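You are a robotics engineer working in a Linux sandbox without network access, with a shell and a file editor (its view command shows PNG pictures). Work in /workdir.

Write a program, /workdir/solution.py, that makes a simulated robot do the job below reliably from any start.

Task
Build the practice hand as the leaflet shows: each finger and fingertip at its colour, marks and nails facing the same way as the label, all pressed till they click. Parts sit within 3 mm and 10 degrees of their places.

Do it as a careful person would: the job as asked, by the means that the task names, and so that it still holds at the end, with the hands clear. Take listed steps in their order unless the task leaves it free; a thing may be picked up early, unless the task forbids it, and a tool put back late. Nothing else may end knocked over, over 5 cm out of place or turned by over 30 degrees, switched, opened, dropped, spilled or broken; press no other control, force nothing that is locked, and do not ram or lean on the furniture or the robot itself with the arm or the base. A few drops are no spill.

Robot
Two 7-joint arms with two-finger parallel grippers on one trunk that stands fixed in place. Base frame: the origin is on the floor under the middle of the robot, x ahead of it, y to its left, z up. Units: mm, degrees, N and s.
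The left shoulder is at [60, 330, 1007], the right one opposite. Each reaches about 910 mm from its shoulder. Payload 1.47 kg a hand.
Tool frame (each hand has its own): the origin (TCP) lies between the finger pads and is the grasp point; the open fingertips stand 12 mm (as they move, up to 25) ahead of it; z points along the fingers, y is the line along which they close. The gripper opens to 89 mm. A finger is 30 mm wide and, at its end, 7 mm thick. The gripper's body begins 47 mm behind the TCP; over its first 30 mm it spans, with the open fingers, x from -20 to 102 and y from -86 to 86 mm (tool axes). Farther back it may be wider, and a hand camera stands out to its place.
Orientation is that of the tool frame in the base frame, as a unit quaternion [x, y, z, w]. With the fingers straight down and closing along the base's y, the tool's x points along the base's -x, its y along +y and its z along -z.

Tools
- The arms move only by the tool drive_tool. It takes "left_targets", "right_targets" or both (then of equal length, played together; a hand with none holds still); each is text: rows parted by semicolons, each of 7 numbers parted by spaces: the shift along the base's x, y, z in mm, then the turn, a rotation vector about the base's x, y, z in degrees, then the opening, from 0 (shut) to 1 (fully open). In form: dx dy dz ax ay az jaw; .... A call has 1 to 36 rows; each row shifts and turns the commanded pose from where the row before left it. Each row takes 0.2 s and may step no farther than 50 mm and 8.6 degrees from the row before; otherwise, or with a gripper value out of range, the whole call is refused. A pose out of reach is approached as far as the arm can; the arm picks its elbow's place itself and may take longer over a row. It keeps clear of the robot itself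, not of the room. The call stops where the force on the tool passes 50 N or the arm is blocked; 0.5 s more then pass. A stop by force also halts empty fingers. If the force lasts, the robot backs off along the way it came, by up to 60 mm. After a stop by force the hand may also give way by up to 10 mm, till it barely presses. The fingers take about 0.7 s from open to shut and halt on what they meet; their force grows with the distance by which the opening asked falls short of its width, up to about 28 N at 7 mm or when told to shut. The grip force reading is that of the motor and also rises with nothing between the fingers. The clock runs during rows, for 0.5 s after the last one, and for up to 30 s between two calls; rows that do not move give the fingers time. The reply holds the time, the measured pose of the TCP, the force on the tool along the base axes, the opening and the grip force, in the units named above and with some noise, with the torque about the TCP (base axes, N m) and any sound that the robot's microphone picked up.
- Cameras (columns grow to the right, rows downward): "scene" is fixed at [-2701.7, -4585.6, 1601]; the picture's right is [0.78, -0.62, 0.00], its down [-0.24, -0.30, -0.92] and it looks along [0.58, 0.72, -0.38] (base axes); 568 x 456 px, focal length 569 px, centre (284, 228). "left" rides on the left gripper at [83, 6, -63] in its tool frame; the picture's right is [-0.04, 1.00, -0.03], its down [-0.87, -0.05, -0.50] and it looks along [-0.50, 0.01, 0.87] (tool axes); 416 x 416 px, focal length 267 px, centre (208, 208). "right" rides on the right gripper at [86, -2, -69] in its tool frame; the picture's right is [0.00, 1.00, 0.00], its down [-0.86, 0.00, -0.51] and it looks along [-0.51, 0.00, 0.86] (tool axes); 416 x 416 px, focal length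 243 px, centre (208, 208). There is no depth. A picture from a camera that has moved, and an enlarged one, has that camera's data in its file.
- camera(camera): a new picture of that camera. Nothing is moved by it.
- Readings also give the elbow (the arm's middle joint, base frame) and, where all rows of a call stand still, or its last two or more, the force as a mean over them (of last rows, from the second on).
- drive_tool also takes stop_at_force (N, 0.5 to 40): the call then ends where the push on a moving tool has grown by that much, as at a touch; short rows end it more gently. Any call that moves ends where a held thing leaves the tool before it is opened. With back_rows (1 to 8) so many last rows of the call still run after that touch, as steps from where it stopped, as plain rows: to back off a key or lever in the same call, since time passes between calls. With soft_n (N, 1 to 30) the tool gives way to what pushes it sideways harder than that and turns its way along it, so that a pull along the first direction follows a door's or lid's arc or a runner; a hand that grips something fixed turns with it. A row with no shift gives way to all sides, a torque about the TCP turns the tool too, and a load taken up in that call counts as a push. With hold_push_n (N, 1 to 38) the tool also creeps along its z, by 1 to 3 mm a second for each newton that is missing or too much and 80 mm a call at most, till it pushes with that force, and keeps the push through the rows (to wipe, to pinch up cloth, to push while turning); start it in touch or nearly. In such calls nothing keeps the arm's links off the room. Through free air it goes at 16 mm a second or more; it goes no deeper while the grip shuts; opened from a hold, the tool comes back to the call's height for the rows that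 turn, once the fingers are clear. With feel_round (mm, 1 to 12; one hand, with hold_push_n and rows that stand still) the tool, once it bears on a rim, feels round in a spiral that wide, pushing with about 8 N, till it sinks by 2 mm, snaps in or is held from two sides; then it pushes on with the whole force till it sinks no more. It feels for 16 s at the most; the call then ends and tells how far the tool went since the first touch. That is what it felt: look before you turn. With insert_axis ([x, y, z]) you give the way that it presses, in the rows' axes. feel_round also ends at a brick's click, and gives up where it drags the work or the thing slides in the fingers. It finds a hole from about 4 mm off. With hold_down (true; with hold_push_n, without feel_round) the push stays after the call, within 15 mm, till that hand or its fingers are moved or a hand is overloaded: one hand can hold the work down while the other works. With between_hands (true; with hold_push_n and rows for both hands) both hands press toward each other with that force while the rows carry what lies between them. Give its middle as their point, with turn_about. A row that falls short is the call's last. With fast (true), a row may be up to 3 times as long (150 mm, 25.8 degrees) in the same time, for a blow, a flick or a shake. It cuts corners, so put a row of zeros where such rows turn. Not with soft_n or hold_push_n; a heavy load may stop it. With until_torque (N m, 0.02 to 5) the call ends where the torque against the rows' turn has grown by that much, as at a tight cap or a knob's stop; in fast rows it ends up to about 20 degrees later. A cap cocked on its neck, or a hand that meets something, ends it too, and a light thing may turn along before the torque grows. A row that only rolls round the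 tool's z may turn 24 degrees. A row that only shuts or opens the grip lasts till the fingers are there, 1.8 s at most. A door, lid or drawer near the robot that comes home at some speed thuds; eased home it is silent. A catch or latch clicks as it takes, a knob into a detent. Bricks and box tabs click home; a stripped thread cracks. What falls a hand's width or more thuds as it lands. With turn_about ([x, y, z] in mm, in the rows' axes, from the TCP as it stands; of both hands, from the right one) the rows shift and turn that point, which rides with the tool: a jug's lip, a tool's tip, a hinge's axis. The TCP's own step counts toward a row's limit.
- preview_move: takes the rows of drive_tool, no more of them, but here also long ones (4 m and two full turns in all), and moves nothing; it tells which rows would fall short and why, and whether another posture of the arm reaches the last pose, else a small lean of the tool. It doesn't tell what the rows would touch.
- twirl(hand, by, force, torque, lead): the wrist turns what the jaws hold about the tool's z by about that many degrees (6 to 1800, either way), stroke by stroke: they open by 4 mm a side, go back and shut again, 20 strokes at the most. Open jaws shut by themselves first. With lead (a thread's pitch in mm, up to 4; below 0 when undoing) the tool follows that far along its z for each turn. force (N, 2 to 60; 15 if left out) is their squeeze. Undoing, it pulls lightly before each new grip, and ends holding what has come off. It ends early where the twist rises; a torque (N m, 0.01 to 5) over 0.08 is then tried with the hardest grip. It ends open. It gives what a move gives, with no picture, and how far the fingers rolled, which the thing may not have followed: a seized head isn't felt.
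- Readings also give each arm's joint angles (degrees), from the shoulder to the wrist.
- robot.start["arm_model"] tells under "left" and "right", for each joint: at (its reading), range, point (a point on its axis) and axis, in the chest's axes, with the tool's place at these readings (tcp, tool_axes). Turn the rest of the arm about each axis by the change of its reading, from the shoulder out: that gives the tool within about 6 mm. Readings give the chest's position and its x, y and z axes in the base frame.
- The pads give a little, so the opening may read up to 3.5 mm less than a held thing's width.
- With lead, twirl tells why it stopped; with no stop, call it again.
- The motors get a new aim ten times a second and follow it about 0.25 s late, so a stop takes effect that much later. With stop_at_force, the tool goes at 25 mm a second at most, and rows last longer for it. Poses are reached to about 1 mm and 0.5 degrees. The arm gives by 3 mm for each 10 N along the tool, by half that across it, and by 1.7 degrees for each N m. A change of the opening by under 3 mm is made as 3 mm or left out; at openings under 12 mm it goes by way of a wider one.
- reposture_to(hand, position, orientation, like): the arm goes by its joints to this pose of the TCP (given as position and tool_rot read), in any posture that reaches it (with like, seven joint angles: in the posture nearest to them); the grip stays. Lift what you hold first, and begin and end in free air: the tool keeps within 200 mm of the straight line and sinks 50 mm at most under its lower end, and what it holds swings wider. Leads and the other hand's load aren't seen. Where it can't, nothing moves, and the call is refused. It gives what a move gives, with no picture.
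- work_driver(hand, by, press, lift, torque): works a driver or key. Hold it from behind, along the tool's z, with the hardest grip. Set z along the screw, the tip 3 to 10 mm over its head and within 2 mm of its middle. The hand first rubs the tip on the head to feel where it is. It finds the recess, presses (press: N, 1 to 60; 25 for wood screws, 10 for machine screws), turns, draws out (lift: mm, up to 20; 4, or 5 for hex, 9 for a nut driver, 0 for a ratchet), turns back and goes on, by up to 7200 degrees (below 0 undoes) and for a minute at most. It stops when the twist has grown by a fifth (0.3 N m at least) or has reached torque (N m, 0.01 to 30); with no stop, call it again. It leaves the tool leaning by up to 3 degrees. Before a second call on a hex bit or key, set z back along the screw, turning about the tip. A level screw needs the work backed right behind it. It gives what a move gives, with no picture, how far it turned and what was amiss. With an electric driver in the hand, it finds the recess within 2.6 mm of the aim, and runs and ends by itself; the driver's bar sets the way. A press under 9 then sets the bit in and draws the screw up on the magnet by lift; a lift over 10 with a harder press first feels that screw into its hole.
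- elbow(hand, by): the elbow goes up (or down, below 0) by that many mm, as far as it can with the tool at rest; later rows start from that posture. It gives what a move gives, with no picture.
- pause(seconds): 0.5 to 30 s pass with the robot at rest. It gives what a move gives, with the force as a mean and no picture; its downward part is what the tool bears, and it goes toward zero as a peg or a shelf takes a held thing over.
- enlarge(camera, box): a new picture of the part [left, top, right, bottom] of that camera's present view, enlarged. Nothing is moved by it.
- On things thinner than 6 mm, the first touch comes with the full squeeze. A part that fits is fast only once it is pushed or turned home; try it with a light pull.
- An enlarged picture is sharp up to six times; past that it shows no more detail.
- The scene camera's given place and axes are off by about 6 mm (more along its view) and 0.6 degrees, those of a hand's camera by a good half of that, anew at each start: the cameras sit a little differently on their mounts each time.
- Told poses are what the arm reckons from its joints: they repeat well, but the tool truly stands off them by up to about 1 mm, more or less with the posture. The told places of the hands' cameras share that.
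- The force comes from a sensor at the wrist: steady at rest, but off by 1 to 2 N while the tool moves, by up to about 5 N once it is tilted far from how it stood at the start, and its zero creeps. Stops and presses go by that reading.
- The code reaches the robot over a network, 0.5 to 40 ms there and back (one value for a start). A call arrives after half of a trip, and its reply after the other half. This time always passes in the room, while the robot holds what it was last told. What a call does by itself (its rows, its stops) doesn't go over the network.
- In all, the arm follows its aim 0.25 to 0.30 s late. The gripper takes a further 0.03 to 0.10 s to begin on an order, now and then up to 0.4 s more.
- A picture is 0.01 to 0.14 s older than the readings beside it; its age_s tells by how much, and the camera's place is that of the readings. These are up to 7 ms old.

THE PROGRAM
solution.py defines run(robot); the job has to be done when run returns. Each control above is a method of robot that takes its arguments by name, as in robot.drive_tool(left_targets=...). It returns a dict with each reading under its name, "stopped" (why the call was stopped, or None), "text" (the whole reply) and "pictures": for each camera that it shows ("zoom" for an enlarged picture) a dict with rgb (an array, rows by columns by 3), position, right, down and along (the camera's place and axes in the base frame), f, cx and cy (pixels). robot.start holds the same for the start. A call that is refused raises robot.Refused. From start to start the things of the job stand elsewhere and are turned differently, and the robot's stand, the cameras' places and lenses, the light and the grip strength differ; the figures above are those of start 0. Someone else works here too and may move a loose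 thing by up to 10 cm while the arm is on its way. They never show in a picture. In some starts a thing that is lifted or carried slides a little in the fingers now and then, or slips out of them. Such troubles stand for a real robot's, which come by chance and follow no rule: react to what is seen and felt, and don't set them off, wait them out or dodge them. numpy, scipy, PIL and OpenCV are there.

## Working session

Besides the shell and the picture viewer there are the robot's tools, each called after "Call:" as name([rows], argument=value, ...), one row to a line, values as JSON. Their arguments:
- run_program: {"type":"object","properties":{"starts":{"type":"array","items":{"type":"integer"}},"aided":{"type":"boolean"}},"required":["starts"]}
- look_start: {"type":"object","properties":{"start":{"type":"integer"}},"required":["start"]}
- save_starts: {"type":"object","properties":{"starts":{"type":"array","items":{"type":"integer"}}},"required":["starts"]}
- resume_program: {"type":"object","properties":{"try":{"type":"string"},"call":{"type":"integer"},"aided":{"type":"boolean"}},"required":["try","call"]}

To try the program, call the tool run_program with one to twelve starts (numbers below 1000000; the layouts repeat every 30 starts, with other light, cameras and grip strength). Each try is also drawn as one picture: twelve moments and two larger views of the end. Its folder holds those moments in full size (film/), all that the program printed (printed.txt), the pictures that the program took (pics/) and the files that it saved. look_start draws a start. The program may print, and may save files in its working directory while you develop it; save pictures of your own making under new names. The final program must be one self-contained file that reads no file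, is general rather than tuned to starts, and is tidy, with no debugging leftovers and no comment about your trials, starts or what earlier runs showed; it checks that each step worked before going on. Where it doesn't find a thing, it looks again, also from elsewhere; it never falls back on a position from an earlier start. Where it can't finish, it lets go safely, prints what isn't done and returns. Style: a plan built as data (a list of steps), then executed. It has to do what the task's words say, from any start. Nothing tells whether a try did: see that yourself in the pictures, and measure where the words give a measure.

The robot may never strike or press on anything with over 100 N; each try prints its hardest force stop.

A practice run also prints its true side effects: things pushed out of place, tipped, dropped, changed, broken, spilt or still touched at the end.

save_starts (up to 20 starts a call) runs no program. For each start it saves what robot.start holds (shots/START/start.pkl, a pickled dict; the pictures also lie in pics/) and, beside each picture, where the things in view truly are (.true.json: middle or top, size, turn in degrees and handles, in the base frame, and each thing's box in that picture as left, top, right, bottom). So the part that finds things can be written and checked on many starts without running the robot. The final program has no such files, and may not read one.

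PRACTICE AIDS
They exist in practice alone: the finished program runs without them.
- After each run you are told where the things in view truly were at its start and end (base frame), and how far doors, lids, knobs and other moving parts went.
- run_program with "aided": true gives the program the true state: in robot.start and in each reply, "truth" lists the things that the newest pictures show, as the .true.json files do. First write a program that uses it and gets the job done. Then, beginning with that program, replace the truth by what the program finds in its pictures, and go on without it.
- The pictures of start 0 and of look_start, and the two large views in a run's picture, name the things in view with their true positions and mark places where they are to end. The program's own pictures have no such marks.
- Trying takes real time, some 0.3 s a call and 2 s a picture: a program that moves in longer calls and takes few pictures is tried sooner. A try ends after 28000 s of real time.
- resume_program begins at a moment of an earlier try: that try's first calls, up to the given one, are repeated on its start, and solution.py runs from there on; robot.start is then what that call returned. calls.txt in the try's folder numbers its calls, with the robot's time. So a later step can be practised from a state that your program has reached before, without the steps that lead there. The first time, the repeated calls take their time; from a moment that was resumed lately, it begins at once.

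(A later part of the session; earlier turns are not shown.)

```bash
cd /workdir && cat src/m_build.py
```

```text
# ---------------------------------------------------------------- taking, inserting and pressing

TRIES = 36


class Builder(Explorer):
    """Carries out the steps of the job."""

    def __init__(self, robot):
        super().__init__(robot)
        self.stand_drawn_by, self.tried = np.zeros(3), []

    def carry_out(self, step, *arguments):
        """Does a step of the plan, anew after each setback."""
        for _ in range(3):
            try:
                return getattr(self, step)(*arguments)
            except Setback as setback:
                print(f'{in_words([step])}: {setback}')
                self.recover()
        raise Lost('there were too many setbacks')

    def fit_part(self, name):
        """Brings a part to its place and presses it home, coming back from setbacks."""
        part, self.tried = self.scene.things[name], []
        for _ in range(TRIES):
            try:
                (self.deliver if self.hold else self.take)(part)
                self.tried.append(self.goal)
            except Setback as setback:
                print(f'{name}: {setback}')
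                self.tried.append(self.goal)
                self.recover()
            if part.fitted:
                return
        raise Lost(f'the {name} would not go home')

    def recover(self):
        """Gets the busy hand clear, and finds what has left its grip."""
        if not self.busy:
            return
        side, tool = self.busy, self.arms.tool(self.busy)
        self.arms.shift(side, 20 * UP, 5, stop_at_force=15)
        self.unwind(Room(self.scene.relief()))
        try:
            self.check_hold()
        except Setback:
            part, self.scene.held, self.hold = self.scene.held, None, None
            self.hunt(part, tool[:3, 3])

    def take(self, part):
        """Grips the part and lifts it. One that sits at its place already is pressed, and if that is silent, tried with a pull."""
        arms, scene = self.arms, self.scene
        if part.pose is None:
            self.hunt(part, part.home[:3, 3])
        if part.kind == 'palm' and not part.upright:
            for thing in part.base, part:
                self.hunt(thing, thing.middle)
        side, grip, room = self.line_up(part)
        T = part.pose @ grip.pose
        arms.set_jaw(side, room.widest(T, grip.width))
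        self.lower_round(side, T, grip, room)
        if not 0.6 * grip.width < arms.set_jaw(side, 0) < grip.width + 6:
            arms.set_jaw(side, room.widest(T, grip.width))
            raise Setback('the grip missed it')
        scene.held, self.hold = part, Hold(side, Grip(invert(part.pose) @ arms.tool(side), arms.opening(side)))
        self.measure(self.look_at_load(), sag=0.6)
        self.hold.slack = 8 if part.lying else 1
        if levering_ways(scene, part):
            return self.lever_out(Route(scene, part))
        at_home = np.all(np.less(apart(part.pose, part.home), (part.depth / 3, 10)))
        if at_home and self.press(arms.clicks) or arms.shift(side, 15 * UP, 4, stop_at_force=14) and at_home:
            self.let_go(part.home)
            part.fitted = True
        else:
            arms.shift(side, 25 * UP, 10)
            self.check_hold()

    def lever_out(self, route):
        """Tips the held finger out of the slot that it is wedged in, while a light push keeps the rack down."""
        arms, side, grip = self.arms, self.hold.side, self.hold.grip
        way = route.levering[route.lever_costs(side, grip.pose[None], grace=2).argmin()]
        tools = shifted(way @ grip.pose, -2 * np.sin(np.linspace(0, np.pi, len(way)))[:, None] * UP)
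        for A, B in zip(tools, tools[1:]):
            arms.drive(side, glide(side, A, B, 1.5), still=3, stop_at_force=25)
            self.look_at_load()
        for by in 2, 2, 4, 8:
            arms.shift(side, by * UP, 2, still=3)
            self.look_at_load()
        self.measure(self.look_at_load())
        arms.shift(side, 25 * UP, 10)
        self.check_hold()

    def line_up(self, part):
        """Hovers over the part till a fresh look bears out the chosen grip."""
        arms, scene, sightings, least = self.arms, self.scene, 0, CONFIRMED
        for _ in range(7):
            route = Route(scene, part, self.tried)
            if not route.exists():
                self.make_way(part)
                raise Setback('there was no room to take it')
            side, grip = route.first_grip({side: arms.tool(side) for side in SIDES})
            T = part.pose @ grip.pose
            top = place(part.pose, part.hull)[:, 2].max() - point(T, 25 * UP)[2]
            hover = within_reach(side, shifted(T, (top + 20 + part.shape.radius / 2) * UP))
            there = side == self.busy and max(apart(arms.tool(side), hover)) < 25
            if not (there and sightings):
                self.travel(side, hover, route.room.widest(hover, grip.width, 40))
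            if sightings > (0 if there else 2):
                arms.slide(side, hover, 5, stop_at_force=6)
                return side, grip, route.room
            sightings += 1
            if not scene.confirm(part, [self.look(side, around(part.middle, part.shape.radius + 22))], least):
                sightings, least = 0, least / 2
                self.review(part.middle)
                self.hunt(part, part.middle)
        raise Setback('it does not keep still')

    def lower_round(self, side, T, grip, room):
        """Lowers the open pads round a part. Where they are to end just over the ground, they feel for it."""
        arms = self.arms
        gap = room.headroom(T, grip.width, grip.width + 5) + (finger_reach(arms.jaw[side]) - finger_reach(grip.width)) * T[2, 2]
        touch = self.feel_down(side, T, beyond=gap + 2.5 if gap < 4 else 0)
        if touch is not None and touch + gap > 4:
            arms.shift(side, 20 * UP, 5)
            self.review(T[:3, 3])
            self.goal = T
            raise Setback('the pads met something on their way down')
        arms.slide(side, T if touch is None else shifted(T, (touch + gap) * UP), 2, still=1)

    def feel_down(self, side, T, beyond, slow=6):
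        """Lowers the tool to that pose and so far beyond. Tells how high over the pose it touched, if it did."""
        arms, start = self.arms, self.arms.commanded(side)
        heights = np.minimum([30, slow, -beyond], start[2, 3] - T[2, 3])
        stops = [start, *shifted(T, heights[:, None] * UP)]
        way = [P for A, B, step in zip(stops, stops[1:], (5, 5, 1.5)) for P in glide(side, A, B, step)]
        if arms.drive(side, way, stop_at_force=3.5):
            return arms.tool(side)[2, 3] - T[2, 3]

    def look_at_load(self, *more):
        side = self.hold.side
        return self.look(side, np.vstack([place(self.arms.tool(side), self.load(side) * 1.2), *more]))

    def measure(self, view, sag=4):
        """Notes how the held part sits in the pads. One view hardly tells a sag from a shift, so the likely sag is given."""
        scene, hold, expected = self.scene, self.hold, view.load[0].pose
        pivot = point(expected, point(hold.grip.pose, 12 * UP) * UP)
        swung = pose(pivot, turn(np.r_[-130:-20:10, 30:140:10][:, None] * view.tool[:3, 1])) @ shifted(expected, -pivot)
        covers, askew = scene.covers(scene.held, [view]), 8 if scene.held.round else 1.5
        T, score = scene.settle(scene.held, expected, [view], covers, (sag, hold.slack, 1, 8, askew, 4),
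                                axes(view.tool[:3, 1], UP), trust=0.025, rivals=swung)
        if score > (0.12 if max(apart(T, expected)) < 12 else 0.25) + min(agreement(scene.held, expected, [view], covers), 0):
            hold.grip, view.load[0].pose = replace(hold.grip, pose=invert(T) @ view.tool), T

    def deliver(self, part):
        """Takes the held part to its next stop."""
        scene, clicks = self.scene, self.arms.clicks
        kind, stop = Route(scene, part, self.tried).next_stop(self.hold.side, self.hold.grip)
        if kind is None:
            return self.lay_aside()
        if kind in ('start', 'spot'):
            return self.set_down(stop)
        base = part.base if kind == 'home' else scene.things[kind]
        seat = invert(base.pose) @ stop
        self.insert(base, seat, force=10 if kind == 'home' else 6)
        if kind != 'home':
            self.let_go(base.pose @ seat)
            return scene.confirm(part, self.look_around(part.middle, part.shape.radius + 30, 2))
        clicked = self.press(clicks)
        self.let_go(part.home)
        part.fitted = clicked
        if not clicked:
            raise Setback('it did not click')

    def set_down(self, stop):
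        """Lays the held part down at that pose."""
        side, planned = self.hold.side, self.hold.grip.pose
        self.travel(side, shifted(stop @ planned, 30 * UP))
        self.measure(self.look_at_load())
        if max(apart(planned, self.hold.grip.pose)) > 8:
            raise Setback('it has shifted in the grip')
        for _ in range(2):
            touch = self.feel_down(side, stop @ self.hold.grip.pose, beyond=8, slow=10) or 0
            self.check_hold()
            if touch < 4:
                break
        if touch > 12:
            self.scene.note_litter(stop[:3, 3])
            raise Setback('its place is taken')
        self.let_go(stop)

    def lay_aside(self):
        """Lets the held part down onto a free spot, however it sits in the pads."""
        scene, side, room = self.scene, self.hold.side, Room(self.scene.relief())
        spots = np.array(free_spots(scene, room, 30) or [np.append(scene.held.middle[:2], scene.table)])
        heights = max(finger_reach(0), self.load(side)[:, 2].max()) * UP
        tools = spun(range(0, 360, 30), spots[:, None] + heights).reshape(-1, 4, 4) @ pose(R=TOOL_DOWN)
        clear = np.min([room.headroom(tools, 0, self.hold.grip.width + 16, 3) + 6, room.arm_headroom(side, tools),
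                        posture(side, shifted(tools, 60 * UP)).ease()], 0)
        roll = abs(twist(side, tools) - twist(side, self.arms.tool(side)))
        T = tools[np.argmin(100 * np.maximum(-clear, 0) + np.arange(len(tools)) + roll / 3)]
        self.travel(side, shifted(T, 60 * UP))
        if (self.feel_down(side, T, beyond=25, slow=30) or 0) > 30:
            scene.note_litter(T[:3, 3])
            raise Setback('its place is taken')
        self.let_go(self.arms.tool(side) @ invert(self.hold.grip.pose))

    def insert(self, base, seat, force):
        """Puts the held part into a seat on the base, with no more than that force."""
        arms, scene, hold, part = self.arms, self.scene, self.hold, self.scene.held
        side, clicks = hold.side, arms.clicks
        # Held by its wrist, the palm fills most of the camera's view.
        blind = part.kind == 'palm' and not part.upright

        def tool_at(height, spin=0):
            return shifted(base.pose @ seat @ spun(spin) @ hold.grip.pose, height * UP)

        def look_at_base():
            views, whole = [self.look(side, around(point(base.pose, seat[:3, 3]), 110))], scene.whole(base)
            glimpsed = blind and agreement(whole, whole.pose, views, scene.covers(whole, views)) > FAINT
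            return views[0], scene.confirm(whole, views, CONFIRMED - 0.05) or glimpsed

        planned = tool_at(0)
        self.travel(side, tool_at(part.depth + (20 if blind else 60)))
        afar, seen = look_at_base()
        if blind and (not seen or max(apart(planned, tool_at(0))) > 6):
            self.set_down(part.pose)
            raise Setback(f'the {base.name} is not where it was')
        if not seen and not self.look_for(scene.whole(base), base.middle):
            self.lay_aside()
            self.hunt(scene.whole(base), base.middle)
        if not self.hold or max(apart(planned, tool_at(0))) > 8:
            raise Setback(f'the {base.name} has moved')
        self.travel(side, tool_at(part.depth + 14))
        near = self.look_at_load(around(point(base.pose, seat[:3, 3]), 30 if part.round else 65))
        self.measure(near)
        if not blind:
            scene.refine(base, [near, afar])
        if max(apart(planned, tool_at(0))) > 10:
            raise Setback('it has shifted in the grip')
        spin = (0, 0, 5, -5)[hold.misses % 4]
        arms.slide(side, tool_at(part.depth + 5, spin), 3, stop_at_force=6)
        self.feel_down(side, tool_at(0, spin), beyond=2, slow=30)
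        inside = np.clip(arms.tool(side)[2, 3] - (3 if part.round else 9),
                         tool_at(min(0.72 * part.depth, 10))[2, 3], tool_at(part.depth)[2, 3])
        if arms.tool(side)[2, 3] < tool_at(0.55 * part.depth)[2, 3] or self.ease_in(inside, force):
            return
        arms.drive(side, hold_push_n=force, feel_round=4, insert_axis=DOWNWARD)
        sunk = self.ease_in(inside, force)
        look_at_base()
        if arms.clicks == clicks and (not sunk or norm((arms.tool(side) - tool_at(0))[:2, 3]) > 5 + hold.slack / 2):
            hold.misses += 1
            arms.shift(side, part.depth * UP, 3)
            raise Setback('it would not go in')

    def ease_in(self, height, force):
        """Pushes down and gives way sideways. Tells whether the tool gets below that height."""
        self.check_hold()
        self.arms.bear_down(self.hold.side, force, soft=1)
        self.check_hold()
        return self.arms.tool(self.hold.side)[2, 3] < height

    def press(self, clicks):
        """Presses harder and harder till the part clicks, or slides in the pads. Tells whether it has clicked."""
        arms, side = self.arms, self.hold.side
        lowest = (self.scene.held.home @ self.hold.grip.pose)[2, 3] - 4
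        for force in (16, 25, 32, 38):
            self.check_hold()
            if arms.clicks == clicks and arms.tool(side)[2, 3] > lowest:
                arms.bear_down(side, force, soft=2)
        return arms.clicks > clicks

    def let_go(self, T):
        """Leaves the held part at that pose, and draws the hand clear of it."""
        arms, scene, part, side = self.arms, self.scene, self.scene.held, self.hold.side
        tool = arms.tool(side)
        arms.set_jaw(side, Room(scene.relief()).widest(tool, self.hold.grip.width))
        part.pose, scene.held, self.hold = T, None, None
        top = place(T, part.hull)[:, 2].max() - point(tool, 25 * UP)[2]
        arms.shift(side, (top + 15) * UP if part.round else -50 * tool[:3, 2], 10, still=1)

    def push(self, stroke):
        """Pushes a thing along the table, and tells how far it went."""
        arms, scene, side, thing, before = self.arms, self.scene, stroke.side, stroke.thing, stroke.thing.middle
        self.travel(side, shifted(stroke.start, 35 * UP), opening=0)
        touch = self.feel_down(side, stroke.start, beyond=0)
        if touch is None or touch < 3:
            # The arm gives under the load, so a second go makes up for what the first fell short.
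            for _ in range(2):
                if arms.slide(side, shifted(stroke.end, (0 if touch is None else touch + 1) * UP), 2.5, stop_at_force=22):
                    break
            scene.put(thing, shifted(thing.pose, stroke.by + (arms.tool(side) - stroke.end)[:3, 3] * [1, 1, 0]))
            arms.shift(side, -18 * unit(stroke.by), 4, stop_at_force=10)
        arms.shift(side, 30 * UP, 5, stop_at_force=10)
        self.hunt(scene.whole(thing), thing.middle)
        return thing.middle - before

    def make_way(self, part):
        """Where no grip takes the part home: looks afresh, then pushes the stand or something else to a better place."""
        scene = self.scene

        def helps(stroke):
            thing = part if stroke.thing.flat else stroke.thing
            before, thing.pose = thing.pose, shifted(thing.pose, stroke.by)
            exists, thing.pose = Route(scene, part).exists(), before
            return exists

        def overhang(shifts):
            distance = norm((scene.things['stand'].middle + shifts - part.middle)[:, :2])
            return np.maximum([120 - distance, 2 * (norm(self.stand_drawn_by + shifts) - 60)], 0).sum(0)

        self.review(part.middle)
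        self.hunt(part, part.middle)
        route = Route(scene, part)
        if route.exists():
            return
        if np.isinf(route.put[1]).all():
            self.draw_stand_near(self.spare_reach(np.zeros((1, 3)))[0] + 15)
        elif strokes := list(islice(push_strokes(scene, loosening_pushes(scene, part)), 30)):
            strokes.sort(key=lambda stroke: max(stroke.rise, 10.5))
            self.push(next(filter(helps, strokes[:10]), strokes[0]))
        else:
            self.shift_stand(overhang)

    def shift_stand(self, fault):
        """Pushes the stand as long as a shift lessens the fault, which is given as a function of shifts."""
        stand = self.scene.things['stand']
        for _ in range(4):
            shifts = np.vstack([np.zeros(3), free_shifts(self.scene, stand, 44)])
            faults = fault(shifts)
            pushes = [(stand, shifts[k]) for k in np.argsort(faults + norm(shifts) / 4) if faults[k] < faults[0] - 7]
            if not (stroke := next(push_strokes(self.scene, pushes[:40]), None)):
                return
            self.stand_drawn_by += self.push(stroke)

    def spare_reach(self, shifts):
        """How much reach is left over the two fingertips where the tool cannot lean back, for each of these shifts of the stand."""
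        tops = [SOCKETS[colour] + (FINGER_LENGTH[colour] + 45) * UP + aside * EX for colour, aside in (('red', -14), ('purple', 8))]
        tools = pose(place(self.scene.things['palm'].home, tops) + shifts[:, None], TOOL_DOWN)
        return np.max([posture(side, tools).spare for side in SIDES], 0).reshape(len(shifts), -1).min(1)

    def draw_stand_near(self, least_spare=5):
        """Pushes the stand toward the robot: a little for ease, and further only to have that much reach to spare."""
        def fault(shifts):
            spare, drawn = self.spare_reach(shifts), norm(self.stand_drawn_by + shifts)
            return np.maximum([15 - spare, 6 * (least_spare - spare), 2 * (drawn - 38)], 0).sum(0)

        self.shift_stand(fault)

    def put_stand_back(self):
        self.shift_stand(lambda shifts: np.maximum(norm(self.stand_drawn_by + shifts) - 36, 0))

    def inspect(self):
        """Looks at the finished hand from three sides."""
        scene = self.scene
        hand = scene.whole(scene.things['stand'])
        views = self.look_around(hand.middle, 130, 3, tilt=45)
        scene.confirm(hand, views)
        for part in scene.members(hand)[1:]:
            T, score = scene.settle(part, part.home, views, scene.covers(part, views), trust=0.05)
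            distance, angle = apart(T, part.home)
            # A finger's ends hardly show between palm and tip, so its tip tells where it sits.
            if score < FAINT or angle > 60 or distance > 4 and part.kind != 'finger':
                print(f'The {part.name} clicked, but it does not look right in its place.')

    def withdraw(self):
        """Puts down what is still held, and takes the hands clear."""
        for _ in range(3):
            with suppress(Setback, Lost):
                if self.hold:
                    self.lay_aside()
        if self.busy:
            with suppress(Setback, Lost):
                self.travel(self.busy, PARKED[self.busy])


# ---------------------------------------------------------------- the job

ORDER = ('teal', 'yellow', 'red', 'pink', 'purple')
PLAN = [
    ('survey',),
    ('find_parts',),
    ('draw_stand_near',),
    ('fit_part', 'palm'),
    *(('fit_part', f'{colour} finger') for colour in ORDER),
    *(('fit_part', f'{colour} tip') for colour in ORDER),
    ('put_stand_back',),
    ('inspect',),
]


def in_words(step):
    return ' '.join(step).replace('_', ' ')


def run(robot):
    """Works through the plan. Whatever ends it, the hands let go and get clear."""
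    builder = Builder(robot)
    for number, step in enumerate(PLAN):
        try:
            builder.carry_out(*step)
        except Exception as trouble:
            print(f'Stopped: {trouble}. Not done:', ', '.join(map(in_words, PLAN[number:])))
            break
    else:
        print('All steps are done.')
    builder.withdraw()
```

```bash
cd /workdir && cat src/a_geom.py src/b_views.py src/c_things.py
```

```text
"""Builds the practice hand: palm on the stand, then the fingers, then the fingertips.

The hand cameras find each thing by fitting its shape to the pictures, and map the height of all else on the table.
Each part is then taken home by the cheapest chain of grips, and pressed till it is heard to click.
The steps of the job are listed in PLAN, at the end.

Lengths are in mm, angles in degrees, forces in N. Poses are 4 x 4 matrices.
Every part has its own frame: z runs up along it, and its mark or nail faces -y.
"""
from contextlib import suppress
from copy import copy
from dataclasses import dataclass, replace
from functools import cache
from itertools import combinations, islice, product

import cv2
import numpy as np
from scipy import ndimage
from scipy.optimize import least_squares
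from scipy.spatial.transform import Rotation

cv2.setNumThreads(1)
RANDOM = np.random.default_rng(0)


# ---------------------------------------------------------------- geometry

EX, EY, UP = np.eye(3)
TOOL_DOWN = np.diag([1.0, -1.0, -1.0])


def norm(v):
    return np.linalg.norm(v, axis=-1)


def unit(v):
    v = np.asarray(v, float)
    return v / (norm(v)[..., None] + 1e-12)


def heading(degrees):
    a = np.radians(degrees)
    return np.stack([np.cos(a), np.sin(a), np.zeros_like(a)], -1)


def bearing(v):
    return np.degrees(np.arctan2(v[..., 1], v[..., 0]))


def turn(vector):
    """The rotation matrix of a rotation vector given in degrees."""
    return Rotation.from_rotvec(np.asarray(vector, float), degrees=True).as_matrix()


def rotvec(R):
    return Rotation.from_matrix(R).as_rotvec(degrees=True)


def axes(z, x):
    """The frame whose z is given and whose x lies as near to the given one as it can."""
    z = unit(z)
    x = unit(x - z * np.sum(z * x, -1, keepdims=True))
    z = np.broadcast_to(z, x.shape)
    return np.stack([x, np.cross(z, x), z], -1)


def pose(p=(0, 0, 0), R=np.eye(3)):
    p, R = np.asarray(p, float), np.asarray(R, float)
    T = np.zeros(np.broadcast_shapes(p.shape[:-1], R.shape[:-2]) + (4, 4))
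    T[..., :3, :3], T[..., :3, 3], T[..., 3, 3] = R, p, 1
    return T


def spun(degrees, p=(0, 0, 0)):
    """Poses that are turned about z alone."""
    return pose(p, turn(np.asarray(degrees, float)[..., None] * UP))


def invert(T):
    R = np.swapaxes(T[..., :3, :3], -1, -2)
    return pose(-(R @ T[..., :3, 3:])[..., 0], R)


def place(T, points):
    """Points (n, 3) of a frame, carried by its pose or poses."""
    return np.asarray(points, float) @ np.swapaxes(T[..., :3, :3], -1, -2) + T[..., None, :3, 3]


def point(T, p):
    return place(T, [p])[..., 0, :]


def shifted(T, by):
    return pose(T[..., :3, 3] + by, T[..., :3, :3])


def apart(A, B):
    """Distance and angle between two poses."""
    return norm(A[:3, 3] - B[:3, 3]), norm(rotvec(A[:3, :3].T @ B[:3, :3]))


def halfway(A, B):
    return pose((A + B)[:3, 3] / 2, A[:3, :3] @ turn(rotvec(A[:3, :3].T @ B[:3, :3]) / 2))


def lattice(*ranges):
    return np.stack(np.meshgrid(*ranges, indexing='ij'), -1).reshape(-1, len(ranges)).astype(float)


# ---------------------------------------------------------------- the arms

SIDES = ('left', 'right')
OTHER = {'left': 'right', 'right': 'left'}
SHOULDER = {'left': np.array([60.0, 330, 1007]), 'right': np.array([60.0, -330, 1007])}
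MIRROR = {'left': np.array([-1, 1, -1, 1, -1, 1, -1]), 'right': np.ones(7)}
UPPER_ARM, UPPER_BEND = np.hypot(52.5, 293), np.arctan2(52.5, 293)
FOREARM, FORE_BEND = np.hypot(77.5, 342.5), np.arctan2(77.5, 342.5)
STRAIGHT_ELBOW = np.degrees(UPPER_BEND + FORE_BEND)
TOOL_LENGTH, WRIST_OFFSET = 247, 76
JOINT_AXES, JOINT_ZEROS = (UP, EY, UP, EY, -UP, EY, -UP), (0, 0, 0, 180, 0, 0, 0)
LINKS = (0, 0, 0), (0, 0, 0), (52.5, 0, 293), (77.5, 0, 0), (0, 0, -342.5), (WRIST_OFFSET, 0, 0), (0, 0, -TOOL_LENGTH)
# Near the wrist, the forearm bulges away from the trunk.
FOREARM_CORE = np.vstack([lattice([0], [0], range(-240, 1, 60)), [(48, 0, 0), (48, 0, -60), (28, 0, -120)]])
FULL_OPENING = 89


def tool_poses(side, joints):
    T = pose(SHOULDER[side])
    for axis, link, angles in zip(JOINT_AXES, LINKS, (joints * MIRROR[side] - JOINT_ZEROS).T):
        T = T @ pose(R=turn(angles[:, None] * axis)) @ pose(link)
    return T @ pose(R=TOOL_DOWN)


def wrist_tipping(joints):
    """Whether the wrist is nearly straight or bent back, so that it may flip as the tool turns."""
    return (joints[..., 5] < 20) | (abs(joints[..., 4]) > 100)


@dataclass
class Posture:
    """Elbow-up postures for a stack of tool poses. The forearm is given as points along its core."""
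    joints: np.ndarray
    spare: np.ndarray
    twist: np.ndarray
    forearm: np.ndarray

    def ease(self, grace=0):
        """How far each posture is from a stretched arm, a folded one or the last joint's end; below 0 is out."""
        return grace + np.min([self.spare - 2 + 6 * grace, 2 * (160 - abs(self.twist)), 3 * (160 - self.joints[:, 3])], 0)


def posture(side, T):
    """How that arm stands to reach each of these tool poses with its elbow up."""
    T = T.reshape(-1, 4, 4)
    x, z = T[:, :3, 0], T[:, :3, 2]
    flange = T[:, :3, 3] - TOOL_LENGTH * z - SHOULDER[side]
    fore = unit(flange * [1, 1, 0]) - 0.3 * UP
    for _ in range(6):
        outward = unit(fore - z * np.sum(fore * z, 1)[:, None])
        wrist = flange - WRIST_OFFSET * outward
        span = np.clip(norm(wrist), 120, UPPER_ARM + FOREARM - 0.01)
        lean = np.arctan2(norm(wrist[:, :2]), wrist[:, 2])
        upper = lean - UPPER_BEND - np.arccos((UPPER_ARM**2 + span**2 - FOREARM**2) / (2 * UPPER_ARM * span))
        lower = lean + FORE_BEND + np.arccos((FOREARM**2 + span**2 - UPPER_ARM**2) / (2 * FOREARM * span))
        radial = unit(wrist * [1, 1, 0])
        fore = radial * np.sin(lower)[:, None] + UP * np.cos(lower)[:, None]

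    def angle(a, b, about):
        return np.arctan2(np.sum(np.cross(a, b) * about, 1), np.sum(a * b, 1))

    joints = np.stack([np.arctan2(wrist[:, 1], wrist[:, 0]), upper, 0 * upper, lower - upper,
                       angle(np.cross(UP, radial), np.cross(outward, z), fore),
                       np.arccos(np.clip(np.sum(fore * z, 1), -1, 1)), angle(outward, x, z)], 1)
    forearm = pose(wrist + SHOULDER[side], axes(fore, np.cross(outward, z) * np.sign(SHOULDER[side][1])))
    return Posture(np.degrees(joints) * MIRROR[side], UPPER_ARM + FOREARM - norm(wrist), twist(side, T),
                   place(forearm, FOREARM_CORE))


def lean_and_yaw(T):
    """A tool's turn as a yaw about the vertical, followed by a lean from pointing straight down."""
    axis = np.cross(-UP, T[..., :3, 2])
    lean = unit(axis) * np.degrees(np.arctan2(norm(axis), -T[..., 2, 2]))[..., None]
    return lean, bearing((turn(-lean) @ T[..., :3, :3])[..., 0])


def twist(side, T):
    """The tool's yaw against the arm that reaches out to it."""
    return (lean_and_yaw(T)[1] - bearing(T[..., :3, 3] - SHOULDER[side]) + 180) % 360 - 180


def glide(side, A, B, step):
    """Tool poses along the straight line from A to B, rolling the way that the last joint allows."""
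    ends = np.array([A, B])
    lean, yaw = lean_and_yaw(ends)[0], twist(side, ends) + bearing(ends[:, :3, 3] - SHOULDER[side])
    ends = np.column_stack([ends[:, :3, 3], lean, yaw])
    change = ends[1] - ends[0]
    count = np.ceil(max(1, norm(change[:3]) / step, (norm(change[3:6]) + abs(change[6])) / 8.2))
    way = ends[0] + np.arange(1, count + 1)[:, None] / count * change
    return within_reach(side, pose(way[:, :3], turn(way[:, 3:6]) @ turn(way[:, 6:] * UP) @ TOOL_DOWN))


def reach_to(points):
    """How far out from the nearer shoulder these points lie."""
    return np.min([norm((points - shoulder)[..., :2]) for shoulder in SHOULDER.values()], 0)


def within_reach(side, T):
    """These tool poses, where the arm falls short of them leaned back toward the shoulder, and drawn in a little."""
    for _ in range(20):
        lack = np.maximum(2 - posture(side, T).spare, 0).reshape(*T.shape[:-2], 1)
        if lack.max() < 0.05:
            break
        inward = lack * unit(SHOULDER[side] - point(T, -TOOL_LENGTH * UP))
        lean = np.degrees(0.9 * np.cross(inward, T[..., :3, 2]) / TOOL_LENGTH)
        T = pose(T[..., :3, 3] + inward * [0.1, 0.1, 0], turn(lean) @ T[..., :3, :3])
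    return T


def drawn_in(side, T):
    """An easy pose near this one: higher, nearer the shoulder, and with the tool straight down."""
    out = (T[:3, 3] - SHOULDER[side]) * [1, 1, 0]
    yaw = bearing(out) + np.clip(twist(side, T), -140, 140)
    return pose(T[:3, 3] + unit(out) * (np.clip(norm(out), 450, 620) - norm(out)) + 40 * UP, turn(yaw * UP) @ TOOL_DOWN)


# ---------------------------------------------------------------- pictures

def sample(image, at, outside=0.0):
    """The image's values at any array of (column, row) places."""
    flat = np.clip(at.reshape(-1, 2), -9, 9999).astype(np.float32)
    grid = np.concatenate([flat, np.zeros((-len(flat) % 512 or 512, 2), np.float32)]).reshape(-1, 512, 2)
    values = cv2.remap(image, grid, None, cv2.INTER_LINEAR, borderValue=(outside,) * 4)
    return values.reshape((-1,) + image.shape[2:])[:len(flat)].reshape(at.shape[:-1] + image.shape[2:])


def blur(image, sigma):
    return cv2.GaussianBlur(image, (0, 0), sigma)


def camera_pose(picture):
    return pose(picture['position'], axes(np.array(picture['along']), np.array(picture['right'])))


class View:
    """A picture from a hand's camera, how that hand stood, and the load that it held."""

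    def __init__(self, picture, side=None, tool=None, opening=None, correction=np.eye(4)):
        self.side, self.tool, self.opening = side, tool, opening
        self.rgb = np.ascontiguousarray(picture['rgb'], np.uint8)
        self.size = np.array(self.rgb.shape[1::-1])
        self.f, self.centre = picture['f'], np.array([picture['cx'], picture['cy']]) - 0.5
        self.told = camera_pose(picture)
        self.camera = self.told @ correction
        self.share, self.load = None, []

    @property
    def eye(self):
        return self.camera[:3, 3]

    def pixels(self, local):
        return self.centre + self.f * local[..., :2] / np.maximum(local[..., 2:], 1)

    def project(self, points):
        return self.pixels((points - self.eye) @ self.camera[:3, :3])

    def shows(self, points, border=0):
        at = self.project(points)
        return np.all((at > border) & (at < self.size - 1 - border), -1)

    def glimpses(self, middles, radius):
        """Whether some of a ball about each of these points is in the picture."""
        depth = (middles - self.eye) @ self.camera[:3, 2:3]
        return (depth[..., 0] > 20) & self.shows(middles, -0.7 * radius * self.f / np.maximum(depth, 20))

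    def sightlines(self, at):
        """Directions through these pixels in the camera's axes, one unit deep."""
        return np.concatenate([(at - self.centre) / self.f, np.ones(at.shape[:-1] + (1,))], -1)

    def on_level(self, at, z):
        return meet_level(self.camera, self.sightlines(at), z)


def meet_level(camera, sightlines, z):
    rays = (camera[..., :3, :3] @ sightlines[..., None])[..., 0]
    return camera[..., :3, 3] + rays * ((z - camera[..., 2, 3]) / np.minimum(rays[..., 2], -1e-3))[..., None]


# ---------------------------------------------------------------- the kit

FINGER_LENGTH = {'red': 34, 'yellow': 50, 'teal': 59, 'purple': 54, 'pink': 39}
SOCKETS = {'red': (-67, 0, 68), 'yellow': (-34.5, 0, 112), 'teal': (-11.5, 0, 112),
           'purple': (11.5, 0, 112), 'pink': (34.5, 0, 112)}
RACK_HOLES = [(x, 40, 19) for x in range(-100, 101, 50)]
BOARD_THICKNESS = 6
FOOT_RADIUS, FOOT_HEIGHT = 62, 18
PALM_POST = Shape(block('grey', (-29, -6, 0), (29, 6, 18)))
UPRIGHT = np.eye(3)[None]
ON_ITS_SIDE = turn(90 * EX) @ turn(np.arange(0, 360, 15)[:, None] * UP)


def finger_shape(colour):
    length = FINGER_LENGTH[colour]
    heights, radii = length * np.array([0, 0.37, 0.5, 0.58, 0.66, 1]), (9.05, 8.55, 9, 7.9, 8.7, 8)
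    mark = sheet([arc(z, np.interp(z, heights, radii) + 0.15, 47) for z in (2.1, 14)])
    return Shape(solid('cream', list(map(circle, heights, radii))) + [(colour, mark)]
                 + peg(colour, 4.2, 2.95, 0, -12, 1) + peg(colour, 3.25, 1.9, length, length + 8.9, 0.65))


def tip_shape(colour):
    nail = [np.vstack([arc(z, 8.6, half_angle), arc(z, 7.6, half_angle)[::-1]])
            for z, half_angle in ((3.3, 32), (8.5, 62), (18, 64), (26.2, 54), (32.1, 31), (35, 8))]
    return Shape(solid('cream', list(map(circle, (0, 15.2, 20.2, 23.5), (8, 8, 6.65, 3.1))))
                 + [(colour, tube(nail)), ('hole', lid(rectangle(0, 3.6, 2.3)[::-1]))])


def palm_shape():
    body = ((0, 27.9, 18.8), (18, 27.3, 19), (28, 28.7, 18.3), (45, 36.6, 17.5), (62, 43.1, 16.2),
            (80, 46.1, 15), (100, 47.2, 13.3), (112, 46.8, 12))
    ball = ((26, 8, 6.7, -20.6), (40, 20, 14, -39.3), (52, 23.3, 13.3, -53.9), (68, 16.5, 11.1, -63.6))
    return Shape(solid('cream', [oval(z, half_x, half_y, half_y) for z, half_x, half_y in body])
                 + solid('cream', [oval(z, half_x, half_y, half_y, x) for z, half_x, half_y, x in ball])
                 + [('hole', lid(rectangle(z, 4.7, 3.2, x))) for x, _, z in SOCKETS.values()]
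                 + [('hole', lid(rectangle(0, 12.2, 7.2)[::-1]))])


def stand_shape():
    foot = (0, FOOT_RADIUS), (FOOT_HEIGHT - 3.5, FOOT_RADIUS), (FOOT_HEIGHT, FOOT_RADIUS - 3.8)
    return Shape(solid('black', [circle(z, radius, 48) for z, radius in foot])
                 + solid('grey', [oval(z, 29, 20, 18) for z in (FOOT_HEIGHT, 23)]) + peg('grey', 11.8, 6.7, 23, 46, 0.9)
                 + [('white', lid(rectangle(FOOT_HEIGHT + 0.2, 32.3, 8.3, 0, -36.1)))])


def rack_shape():
    """The pink board, with its bar of holes for the fingers and its pins for the fingertips."""
    return Shape(solid('board', [oval(z, 135, 85, 12) for z in (0, BOARD_THICKNESS)])
                 + solid('grey', [oval(z, 118, 12.3, 2, 0, 40) for z in (BOARD_THICKNESS, 19)])
                 + [face for x, y, _ in RACK_HOLES for face in peg('grey', 3, 1.8, BOARD_THICKNESS, 13, 0.3, x, -y)]
                 + [('hole', lid(rectangle(z, 5, 3.45, x, y))) for x, y, z in RACK_HOLES])


def palm_board_shape():
    return Shape(solid('grey', [oval(z, 90, 60, 12) for z in (0, BOARD_THICKNESS)]))


@dataclass(eq=False)
class Thing:
    """Something on the table. A part belongs at its seat on its base, and goes that deep in.

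    The signs tell where to look for it: (material, width of a square, least share of that square)."""
    name: str
    kind: str
    shape: Shape
    signs: list
    rests: np.ndarray
    base: object = None
    seat: tuple = None
    depth: float = 0
    pose: np.ndarray = None
    fitted: bool = False

    def __post_init__(self):
        corners = self.shape.corners.reshape(-1, 3)
        self.hull = corners[np.unique((corners @ lattice(*[range(-2, 3)] * 3).T).argmax(0))]
        self.flat, self.round = self.base is None, self.kind in ('finger', 'tip')

    @property
    def middle(self):
        return point(self.pose, self.shape.middle)

    @property
    def upright(self):
        return self.pose[2, 2] > 0.93

    @property
    def lying(self):
        return self.round and not self.upright

    @property
    def home(self):
        return self.base.pose @ pose(self.seat)

    def spans(self, points):
        """Whether these points lie over this board."""
        return np.all(abs((points - self.pose[:3, 3]) @ self.pose[:3, :2]) < self.shape.high[:2], -1)


def kit():
    """All known things by name, in the order in which they are best looked for."""
    stand = Thing('stand', 'stand', stand_shape(), [('white', 8, 0.6), ('black', 45, 0.5)], UPRIGHT, fitted=True)
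    palm = Thing('palm', 'palm', palm_shape(), [('cream', 16, 0.85)], turn([0 * EX, 93 * EX, -93 * EX]), stand, (0, 0, 24), 22)
    things = [Thing('rack', 'board', rack_shape(), [('board', 30, 0.9)], UPRIGHT), stand, palm,
              Thing('palm board', 'board', palm_board_shape(), [('grey', 25, 0.8)], UPRIGHT)]
    rests = np.concatenate([ON_ITS_SIDE, UPRIGHT.repeat(12, 0)])
    fingers = [Thing(f'{colour} finger', 'finger', finger_shape(colour), [(colour, 2, 0.4), ('cream', 22, 0.08)], rests,
                     palm, SOCKETS[colour], 12) for colour in COLOURS]
    tips = [Thing(f'{colour} tip', 'tip', tip_shape(colour), finger.signs, rests, finger, (0, 0, FINGER_LENGTH[colour]), 9)
            for colour, finger in zip(COLOURS, fingers)]
    return {thing.name: thing for thing in things + fingers + tips}
```

```bash
cd /workdir && cat src/h_scene.py src/i_room.py
```

```text
# ---------------------------------------------------------------- what is where

FOUND, CONFIRMED, FAINT = 0.4, 0.3, 0.17
CLUTTER_STEP, CLUTTER_TALL, CLUTTER_TOP = 5, 200, 280


def cells(points):
    """Row and column of each point in the zone's maps of square millimetres."""
    at = np.clip(points[..., :2] - ZONE[0] + 0.5, 0, ZONE[1] - ZONE[0] - 1).astype(int)
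    return at[..., 0], at[..., 1]


def disc(radius):
    steps = np.arange(-int(radius), int(radius) + 1)
    return np.uint8(steps[:, None]**2 + steps**2 <= radius**2)


def heights_of(triangles, floor):
    """A map of the zone with the height of whatever is uppermost."""
    heights, tops = np.full((ZONE[1] - ZONE[0]).astype(int), floor, np.float32), triangles[..., 2].max(1)
    corners = np.rint(16 * (triangles[..., :2] - ZONE[0])[..., ::-1]).astype(np.int32, order='C')
    for k in np.argsort(tops):
        cv2.fillConvexPoly(heights, corners[k], max(float(tops[k]), floor), shift=4)
    return heights


class Scene:
    """The table, the known things on it, and the height of all else that stands there."""

    def __init__(self, table):
        self.table, self.things = table, kit()
        self.grid = zone_grid(CLUTTER_STEP, 0)
        self.clutter = np.full(self.grid.shape[:2], CLUTTER_TOP, np.float32)
        self.bare = np.zeros(self.grid.shape[:2])
        self.litter = np.zeros((ZONE[1] - ZONE[0]).astype(int), np.float32)
        self.inland = self.held = None

    def known(self, but=()):
        return [thing for thing in self.things.values() if thing.pose is not None and thing not in (*but, self.held)]

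    def whole(self, thing):
        """This thing and all that it is fitted to, as one."""
        if not thing.fitted:
            return thing
        stand = self.things['stand']
        return replace(stand, shape=Shape([(material, place(invert(stand.pose) @ part.pose, triangles))
                                           for part in self.members(stand) for material, triangles in part.shape.patches]))

    def members(self, thing):
        return [other for other in self.things.values() if other.fitted] if thing.kind == 'stand' else [thing]

    def put(self, thing, T):
        """Notes a thing's new pose. What is fitted to it, or rests on the rack, goes along."""
        if thing.name == 'rack' and thing.pose is not None and max(apart(thing.pose, T)) > 5:
            for part in self.known():
                if part.round and thing.spans(part.middle):
                    part.pose = T @ invert(thing.pose) @ part.pose
        self.things[thing.name].pose = T
        for part in self.members(thing)[1:]:
            part.pose = part.home

    def ground(self, points):
        """The height of the table, a board or the stand's foot under these points."""
        height = np.full(points.shape[:-1], self.table)
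        for thing in self.known():
            if thing.kind == 'board':
                height[thing.spans(points)] = self.table + BOARD_THICKNESS
            elif thing.kind == 'stand':
                height[norm((points - thing.pose[:3, 3])[..., :2]) < FOOT_RADIUS - 2] = self.table + FOOT_HEIGHT
        return height

    def built_up(self):
        """Where in the clutter map something wide and tall stands."""
        return np.uint8(cv2.morphologyEx(self.clutter, cv2.MORPH_OPEN, disc(7)) > CLUTTER_TALL)

    def at_hand(self, points, near=None):
        """Whether these points lie over the open part of the table that the arms reach, and near that point if one is given."""
        built_up = self.built_up()[tuple(k // CLUTTER_STEP for k in cells(points))] > 0
        close = near is None or norm((points - near)[..., :2]) < 135
        return ~built_up & close & (self.inland[cells(points)] > -25) & (reach_to(points) < 840)

    def gap(self, thing, poses):
        points = place(poses, thing.hull)
        return (points[..., 2] - (self.table if thing.flat else self.ground(points))).min(-1)

    def depths(self, view, things):
        layers = [render(view, thing.shape, thing.pose)[1] + 5 * (thing.kind == 'board')
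                  for thing in things if view.glimpses(thing.middle, thing.shape.radius)]
        return np.min(layers + [np.full(view.size[::-1], NOTHING)], 0)

    def cover(self, view, but):
        """For each pixel, how deep the nearest of the gripper's fingers and the other things lies."""
        hand = render(view, boxes_shape(finger_boxes(view.opening)), view.tool)[1]
        others = self.known(but) + ([] if self.held in but else view.load)
        return np.minimum(cv2.erode(hand, disc(view.f / 160)), self.depths(view, others))

    def covers(self, thing, views):
        """The same for all that may hide this thing in each of the views, glare included."""
        return [self.cover(view, self.members(thing)) * (cv2.erode(view.share[..., MATERIALS.index('glare')], disc(1)) < 128)
                for view in views]

    def settle(self, thing, T, views, covers, leeway=None, frame=np.eye(3), trust=0, rivals=()):
        """The best pose near T, and its score. The more T is trusted, the better a farther or turned pose has to be."""
        # One view of its wrist doesn't tell how the palm is tilted.
        level = thing.flat or thing.kind == 'palm' and len(views) == 1
        leeway = leeway or ((12, 12, 1, 0.1, 0.1, 10) if level else (8, 8, 2, 15, 15, 20))
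        wide = 3 + thing.shape.radius / 18
        narrow = (wide / 3, 1.2, 0.7)
        fits = [fit(thing.shape, T, views, covers, leeway, frame, reaches)
                for reaches in (narrow, (wide, wide, wide / 2, *narrow))]
        if thing.round or not trust:
            turned = fits[1][0] @ spun(range(30, 360, 30) if thing.round else [180])
            rivals = sorted([*turned, *rivals], key=lambda T: -agreement(thing, T, views, covers))
            fits += [fit(thing.shape, rival, views, covers, leeway, frame, (wide / 2, *narrow))
                     for rival in rivals[:1 if len(views) > 1 else 6]]
        scores = np.array([(agreement(thing, T, views, covers) + support) / 2 for T, support in fits])
        best = np.argmax(scores - trust * np.minimum(np.arange(len(fits)), 2))
        return fits[best][0], scores[best]

    def search(self, thing, views, near=None):
        """A thing's likeliest pose and its score: at rest, anywhere or near a point, or askew where it was perched."""
        solids = [other for other in self.known(self.members(thing)) if not other.flat]
        covers = self.covers(thing, views)
        free = [cover * (self.depths(view, solids) >= NOTHING) for view, cover in zip(views, covers)]
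        perched = thing.pose is not None and self.gap(thing, thing.pose) > 4

        def worth(poses):
            total, most = evidence(thing.shape, poses, views, free)
            middles, gap = point(poses, thing.shape.middle), abs(self.gap(thing, poses))
            if perched:
                gap = np.minimum(gap, norm(middles - thing.middle) / 3)
            return total / (most + 1.5 * thing.shape.radius**2) - 0.3 * np.log1p((gap / 15)**2) - ~self.at_hand(middles, near)

        poses, found = guesses(thing, views, free, self, near), [(None, -1)]
        if perched:
            askew = pose(RANDOM.normal(0, 4, (900, 3)), turn(RANDOM.normal(0, 25, (900, 3))))
            poses = np.concatenate([poses, thing.pose @ askew])
        poses = climb(thing, poses, worth) if len(poses) else poses
        while len(poses) and len(found) < 5 and (len(found) == 1 or worth(poses[:1])[0] > 0.1):
            middles = point(poses, thing.shape.middle)
            showing = [k for k, view in enumerate(views) if view.glimpses(middles[0], thing.shape.radius)]
            found.append(self.settle(thing, poses[0], [views[k] for k in showing], [covers[k] for k in showing]))
            poses = poses[norm(place(poses, thing.hull) - place(poses[0], thing.hull)).mean(1) > 0.3 * thing.shape.radius]
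        return max(found, key=lambda pair: pair[1])

    def sweep(self, thing):
        """Clears the maps of litter and low clutter where this thing lies."""
        here = cv2.dilate(heights_of(place(thing.pose, thing.shape.corners), 0), disc(12)) > 0
        self.litter[here] = self.clutter[here[::CLUTTER_STEP, ::CLUTTER_STEP] & (self.clutter < CLUTTER_TALL)] = 0

    def accept(self, thing, T, score, least):
        if score > least:
            self.put(thing, T)
            self.sweep(replace(thing, pose=T))
        return score > least

    def find(self, thing, views, near=None):
        """Notes where these views show the thing, and tells whether they do."""
        return self.accept(thing, *self.search(thing, views, near), CONFIRMED if thing.flat else FOUND)

    def confirm(self, thing, views, least=CONFIRMED):
        """Refines the thing's pose, and tells whether it is still about where it was."""
        return self.accept(thing, *self.settle(thing, thing.pose, views, self.covers(thing, views), trust=0.015), least)

    def locate(self, thing, views, near):
        """Tells whether these views show the thing: plainly where it was, or near that point, or else faintly where it was."""
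        if thing.pose is None:
            return self.find(thing, views, near)
        least = CONFIRMED if thing.kind in ('stand', 'palm') else FAINT
        return self.confirm(thing, views, FOUND) or self.find(thing, views, near) or self.confirm(thing, views, least)

    def refine(self, base, views):
        """Refines the pose of a base that has not moved: first as a part of the whole, and then by itself."""
        whole = self.whole(base)
        self.put(whole, fit(whole.shape, self.things[whole.name].pose, views, self.covers(whole, views), (3, 3, 1, 0.3, 0.3, 3),
                            reaches=(2.5, 1.5, 0.9, 0.6))[0])
        if not base.flat:
            base.pose = fit(base.shape, base.pose, views[:1], self.covers(base, views[:1]), (0.6, 0.6, 0.4, 0.5, 0.5, 1.5),
                            reaches=(1.5, 0.9, 0.6), slip=1e-4)[0]

    def take_in(self, views):
        """Finds the table's edge, the big things and the clutter in the first, wide views."""
        for view in views:
            self.carve(view)
        self.find_table_edge()
        for name in 'rack', 'stand':
            self.find(self.things[name], views)
        if self.find(self.things['palm'], views):
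            self.find(self.things['palm board'], views, self.things['palm'].middle)
        for view in views:
            self.carve(view)
        self.find_litter(views)

    def find_litter(self, views):
        """Notes small things that lie where most views don't show the table, and takes them to be as high as they are wide."""
        points, votes = zone_grid(1, self.table + 5), 0
        for view in views:
            plain = view.share[..., [MATERIALS.index('table'), MATERIALS.index('glare')]].max(-1)
            votes += sample(np.float32(1 - plain / 90) * (self.cover(view, ()) >= NOTHING), view.project(points))
        litter = cv2.morphologyEx(np.uint8((votes > 1.3) & (self.inland > 10)), cv2.MORPH_OPEN, disc(1.5))
        litter = cv2.morphologyEx(litter, cv2.MORPH_CLOSE, disc(9))
        self.litter = np.minimum(2.5 * cv2.distanceTransform(litter, cv2.DIST_L2, 3), 40)
        for thing in self.known():
            self.sweep(thing)

    def note_litter(self, centre):
        self.litter[norm(zone_grid(1, centre[2]) - centre) < 15] = 30

    def carve(self, view):
        """Clears the clutter map wherever the view looks through to the table or to a known thing."""
        pixels = lattice(*map(range, view.size)).reshape(*view.size, 2).swapaxes(0, 1)
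        depth = (view.on_level(pixels, self.table) - view.eye) @ view.camera[:3, 2]
        hand = self.cover(view, self.known()) < NOTHING
        bare = cv2.blur(view.share[..., MATERIALS.index('table')], window(view, self.table, 7).shape) > 150
        plain = bare & ~hand
        for thing in self.known():
            face, near = render(view, thing.shape, thing.pose)
            front = (face >= 0) & (near < depth)
            plain[front], bare[front], depth[front] = True, False, near[front]
        plain = cv2.morphologyEx(plain.astype(np.uint8), cv2.MORPH_CLOSE, window(view, self.table, 7))
        # Fine print is speckled too, but only in narrow patches.
        plain &= cv2.dilate(cv2.erode(plain, window(view, self.table, 32)), window(view, self.table, 70))
        depth = np.where((plain > 0) & ~hand, depth, 0).astype(np.float32)
        for height in range(0, CLUTTER_TOP, 8):
            points = self.grid + (self.table + height) * UP
            ahead = (points - view.eye) @ view.camera[:3, 2]
            clear = (ahead > 20) & (sample(depth, view.project(points)) > ahead - 8)
            self.clutter[clear] = np.minimum(self.clutter[clear], height)
        self.bare += sample(np.where(bare, 1, plain - 1.0).astype(np.float32) * ~hand, view.project(self.grid + self.table * UP))

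    def find_table_edge(self):
        """Notes, for each place in the zone, how far it lies behind the table's front edge."""
        votes, best = np.sign(self.bare).ravel(), []
        for direction in heading(np.arange(-40.0, 41)):
            along = self.grid.reshape(-1, 3) @ direction
            order = np.argsort(-along)
            behind = np.cumsum(np.where(votes > 0, 1, 0.4 * votes)[order])
            best.append((behind.max(), along[order][behind.argmax()], direction))
        _, edge, direction = max(best, key=lambda entry: entry[0])
        self.inland = (zone_grid(1, 0) @ direction - edge).astype(np.float32)
        self.clutter[self.grid @ direction < edge + 12] = 0

    def relief(self, but=()):
        """A map of the height of everything on the table, but for those things."""
        things = self.known(but)
        triangles = [place(thing.pose, thing.shape.corners) for thing in things]
        triangles += [place(thing.pose, PALM_POST.corners) for thing in things if thing.name == 'palm board']
        heights = heights_of(np.concatenate(triangles), self.table)
        clutter = cv2.morphologyEx(cv2.medianBlur(self.clutter, 3), cv2.MORPH_CLOSE, disc(2.5))
        # A tall thing may overhang its low rim.
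        clutter[(cv2.dilate(self.built_up(), disc(14)) > 0) & (clutter > 60)] = CLUTTER_TOP
        clutter = cv2.resize(clutter, heights.shape[::-1], interpolation=cv2.INTER_NEAREST)
        return np.maximum(heights, self.table + np.maximum(clutter, self.litter), dtype=np.float32)


# ---------------------------------------------------------------- room for the arm

# The gripper's body, its neck, the block at its back and the camera, as boxes in the tool's frame.
BODY = np.array([((-20, -50, -78), (30, 50, -47)), ((-38, -48, -170), (40, 48, -79)), ((-60, -18, -122), (-38, 18, -80)),
                 ((30, -24, -100), (102, 28, -52)), ((102, -24, -96), (110, 28, -64))])


def hull_points(boxes, step):
    """Points on the boxes' faces, but for the faces that look along y, which always stand upright."""
    points = []
    for low, high in boxes:
        grid = lattice(*(np.linspace(a, b, int(np.ceil((b - a) / step)) + 1) for a, b in zip(low, high)))
        points.append(grid[((grid == low) | (grid == high))[:, ::2].any(1)])
    return np.concatenate(points).astype(np.float32)


@cache
def gripper_points(width, opening):
    """Points on the gripper as it moves between two openings, in groups by the gap that they keep sideways."""
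    shut, wide = finger_boxes(width), finger_boxes(opening)
    shut[:, 0, 1], shut[:, 1, 1] = np.minimum(shut, wide)[:, 0, 1], np.maximum(shut, wide)[:, 1, 1]
    return [(hull_points(BODY, 14), 7), (hull_points(shut[4:], 8), 4), (hull_points(shut[:4], 4), 1)]


class Room:
    """The free space above a map of heights."""

    def __init__(self, relief):
        self.relief, self.grown = relief, {}

    def above(self, points, gap):
        """How far each set of points lies above all that is within that gap of it."""
        if gap not in self.grown:
            self.grown[gap] = cv2.dilate(self.relief, disc(gap) if gap < 10 else np.ones((2 * gap, 2 * gap), np.uint8))
        return (points[..., 2] - self.grown[gap][cells(points)]).min(-1)

    def clearance(self, poses, points, gap):
        """The same for these points as they are carried by each of the poses."""
        batches = np.array_split(poses.reshape(-1, 4, 4), poses.size // 1600 + 1)
        return np.concatenate([self.above(place(batch, points), gap) for batch in batches]).reshape(poses.shape[:-2])

    def headroom(self, tools, width, opening, more=0):
        """How far the gripper could sink from each of these poses."""
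        return np.min([self.clearance(tools, points, gap + more) - gap // 4
                       for points, gap in gripper_points(round(width), round(opening))], 0)

    def arm_headroom(self, side, tools, more=0):
        points = np.concatenate([place(tools, lattice([0], [0], (-200, -247, -280))), posture(side, tools).forearm], 1)
        return np.minimum(self.above(points, 26 + more) - 55, self.above(points, 48 + more) - 38)

    def widest(self, T, width, most=16):
        """The opening with which to go round something of that width at this pose."""
        least = min(self.headroom(T, width, width + 5), 1) - 0.3
        return next(min(width + more, FULL_OPENING) for more in (most, 8 + most / 2, 16, 12, 9, 7, 5)
                    if more == 5 or self.headroom(T, width, min(width + 2 * more - 5, 110)) >= least)

    def spare(self, side, tools, openings, load):
        """How far a travelling arm and its load could sink from each of these poses."""
        return np.min([self.headroom(tools, *openings, 11), self.clearance(tools, load, 14),
                       self.arm_headroom(side, tools, 11) + 5], 0)

    def way(self, side, stops, openings, load):
        """Tool poses through these stops, raised so that the gripper and its load pass over everything."""
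        path = np.concatenate([stops[:1]] + [glide(side, A, B, 24) for A, B in zip(stops, stops[1:])])
        for _ in range(2):
            z = path[:, 2, 3] + np.maximum(14 - self.spare(side, path, openings, load), 0)
            for _ in range(len(z)**2):
                z[1:-1] = np.maximum(z[1:-1], (z[:-2] + z[2:]) / 2)
            path[:, 2, 3] = z
            path = within_reach(side, path)
        return path
```

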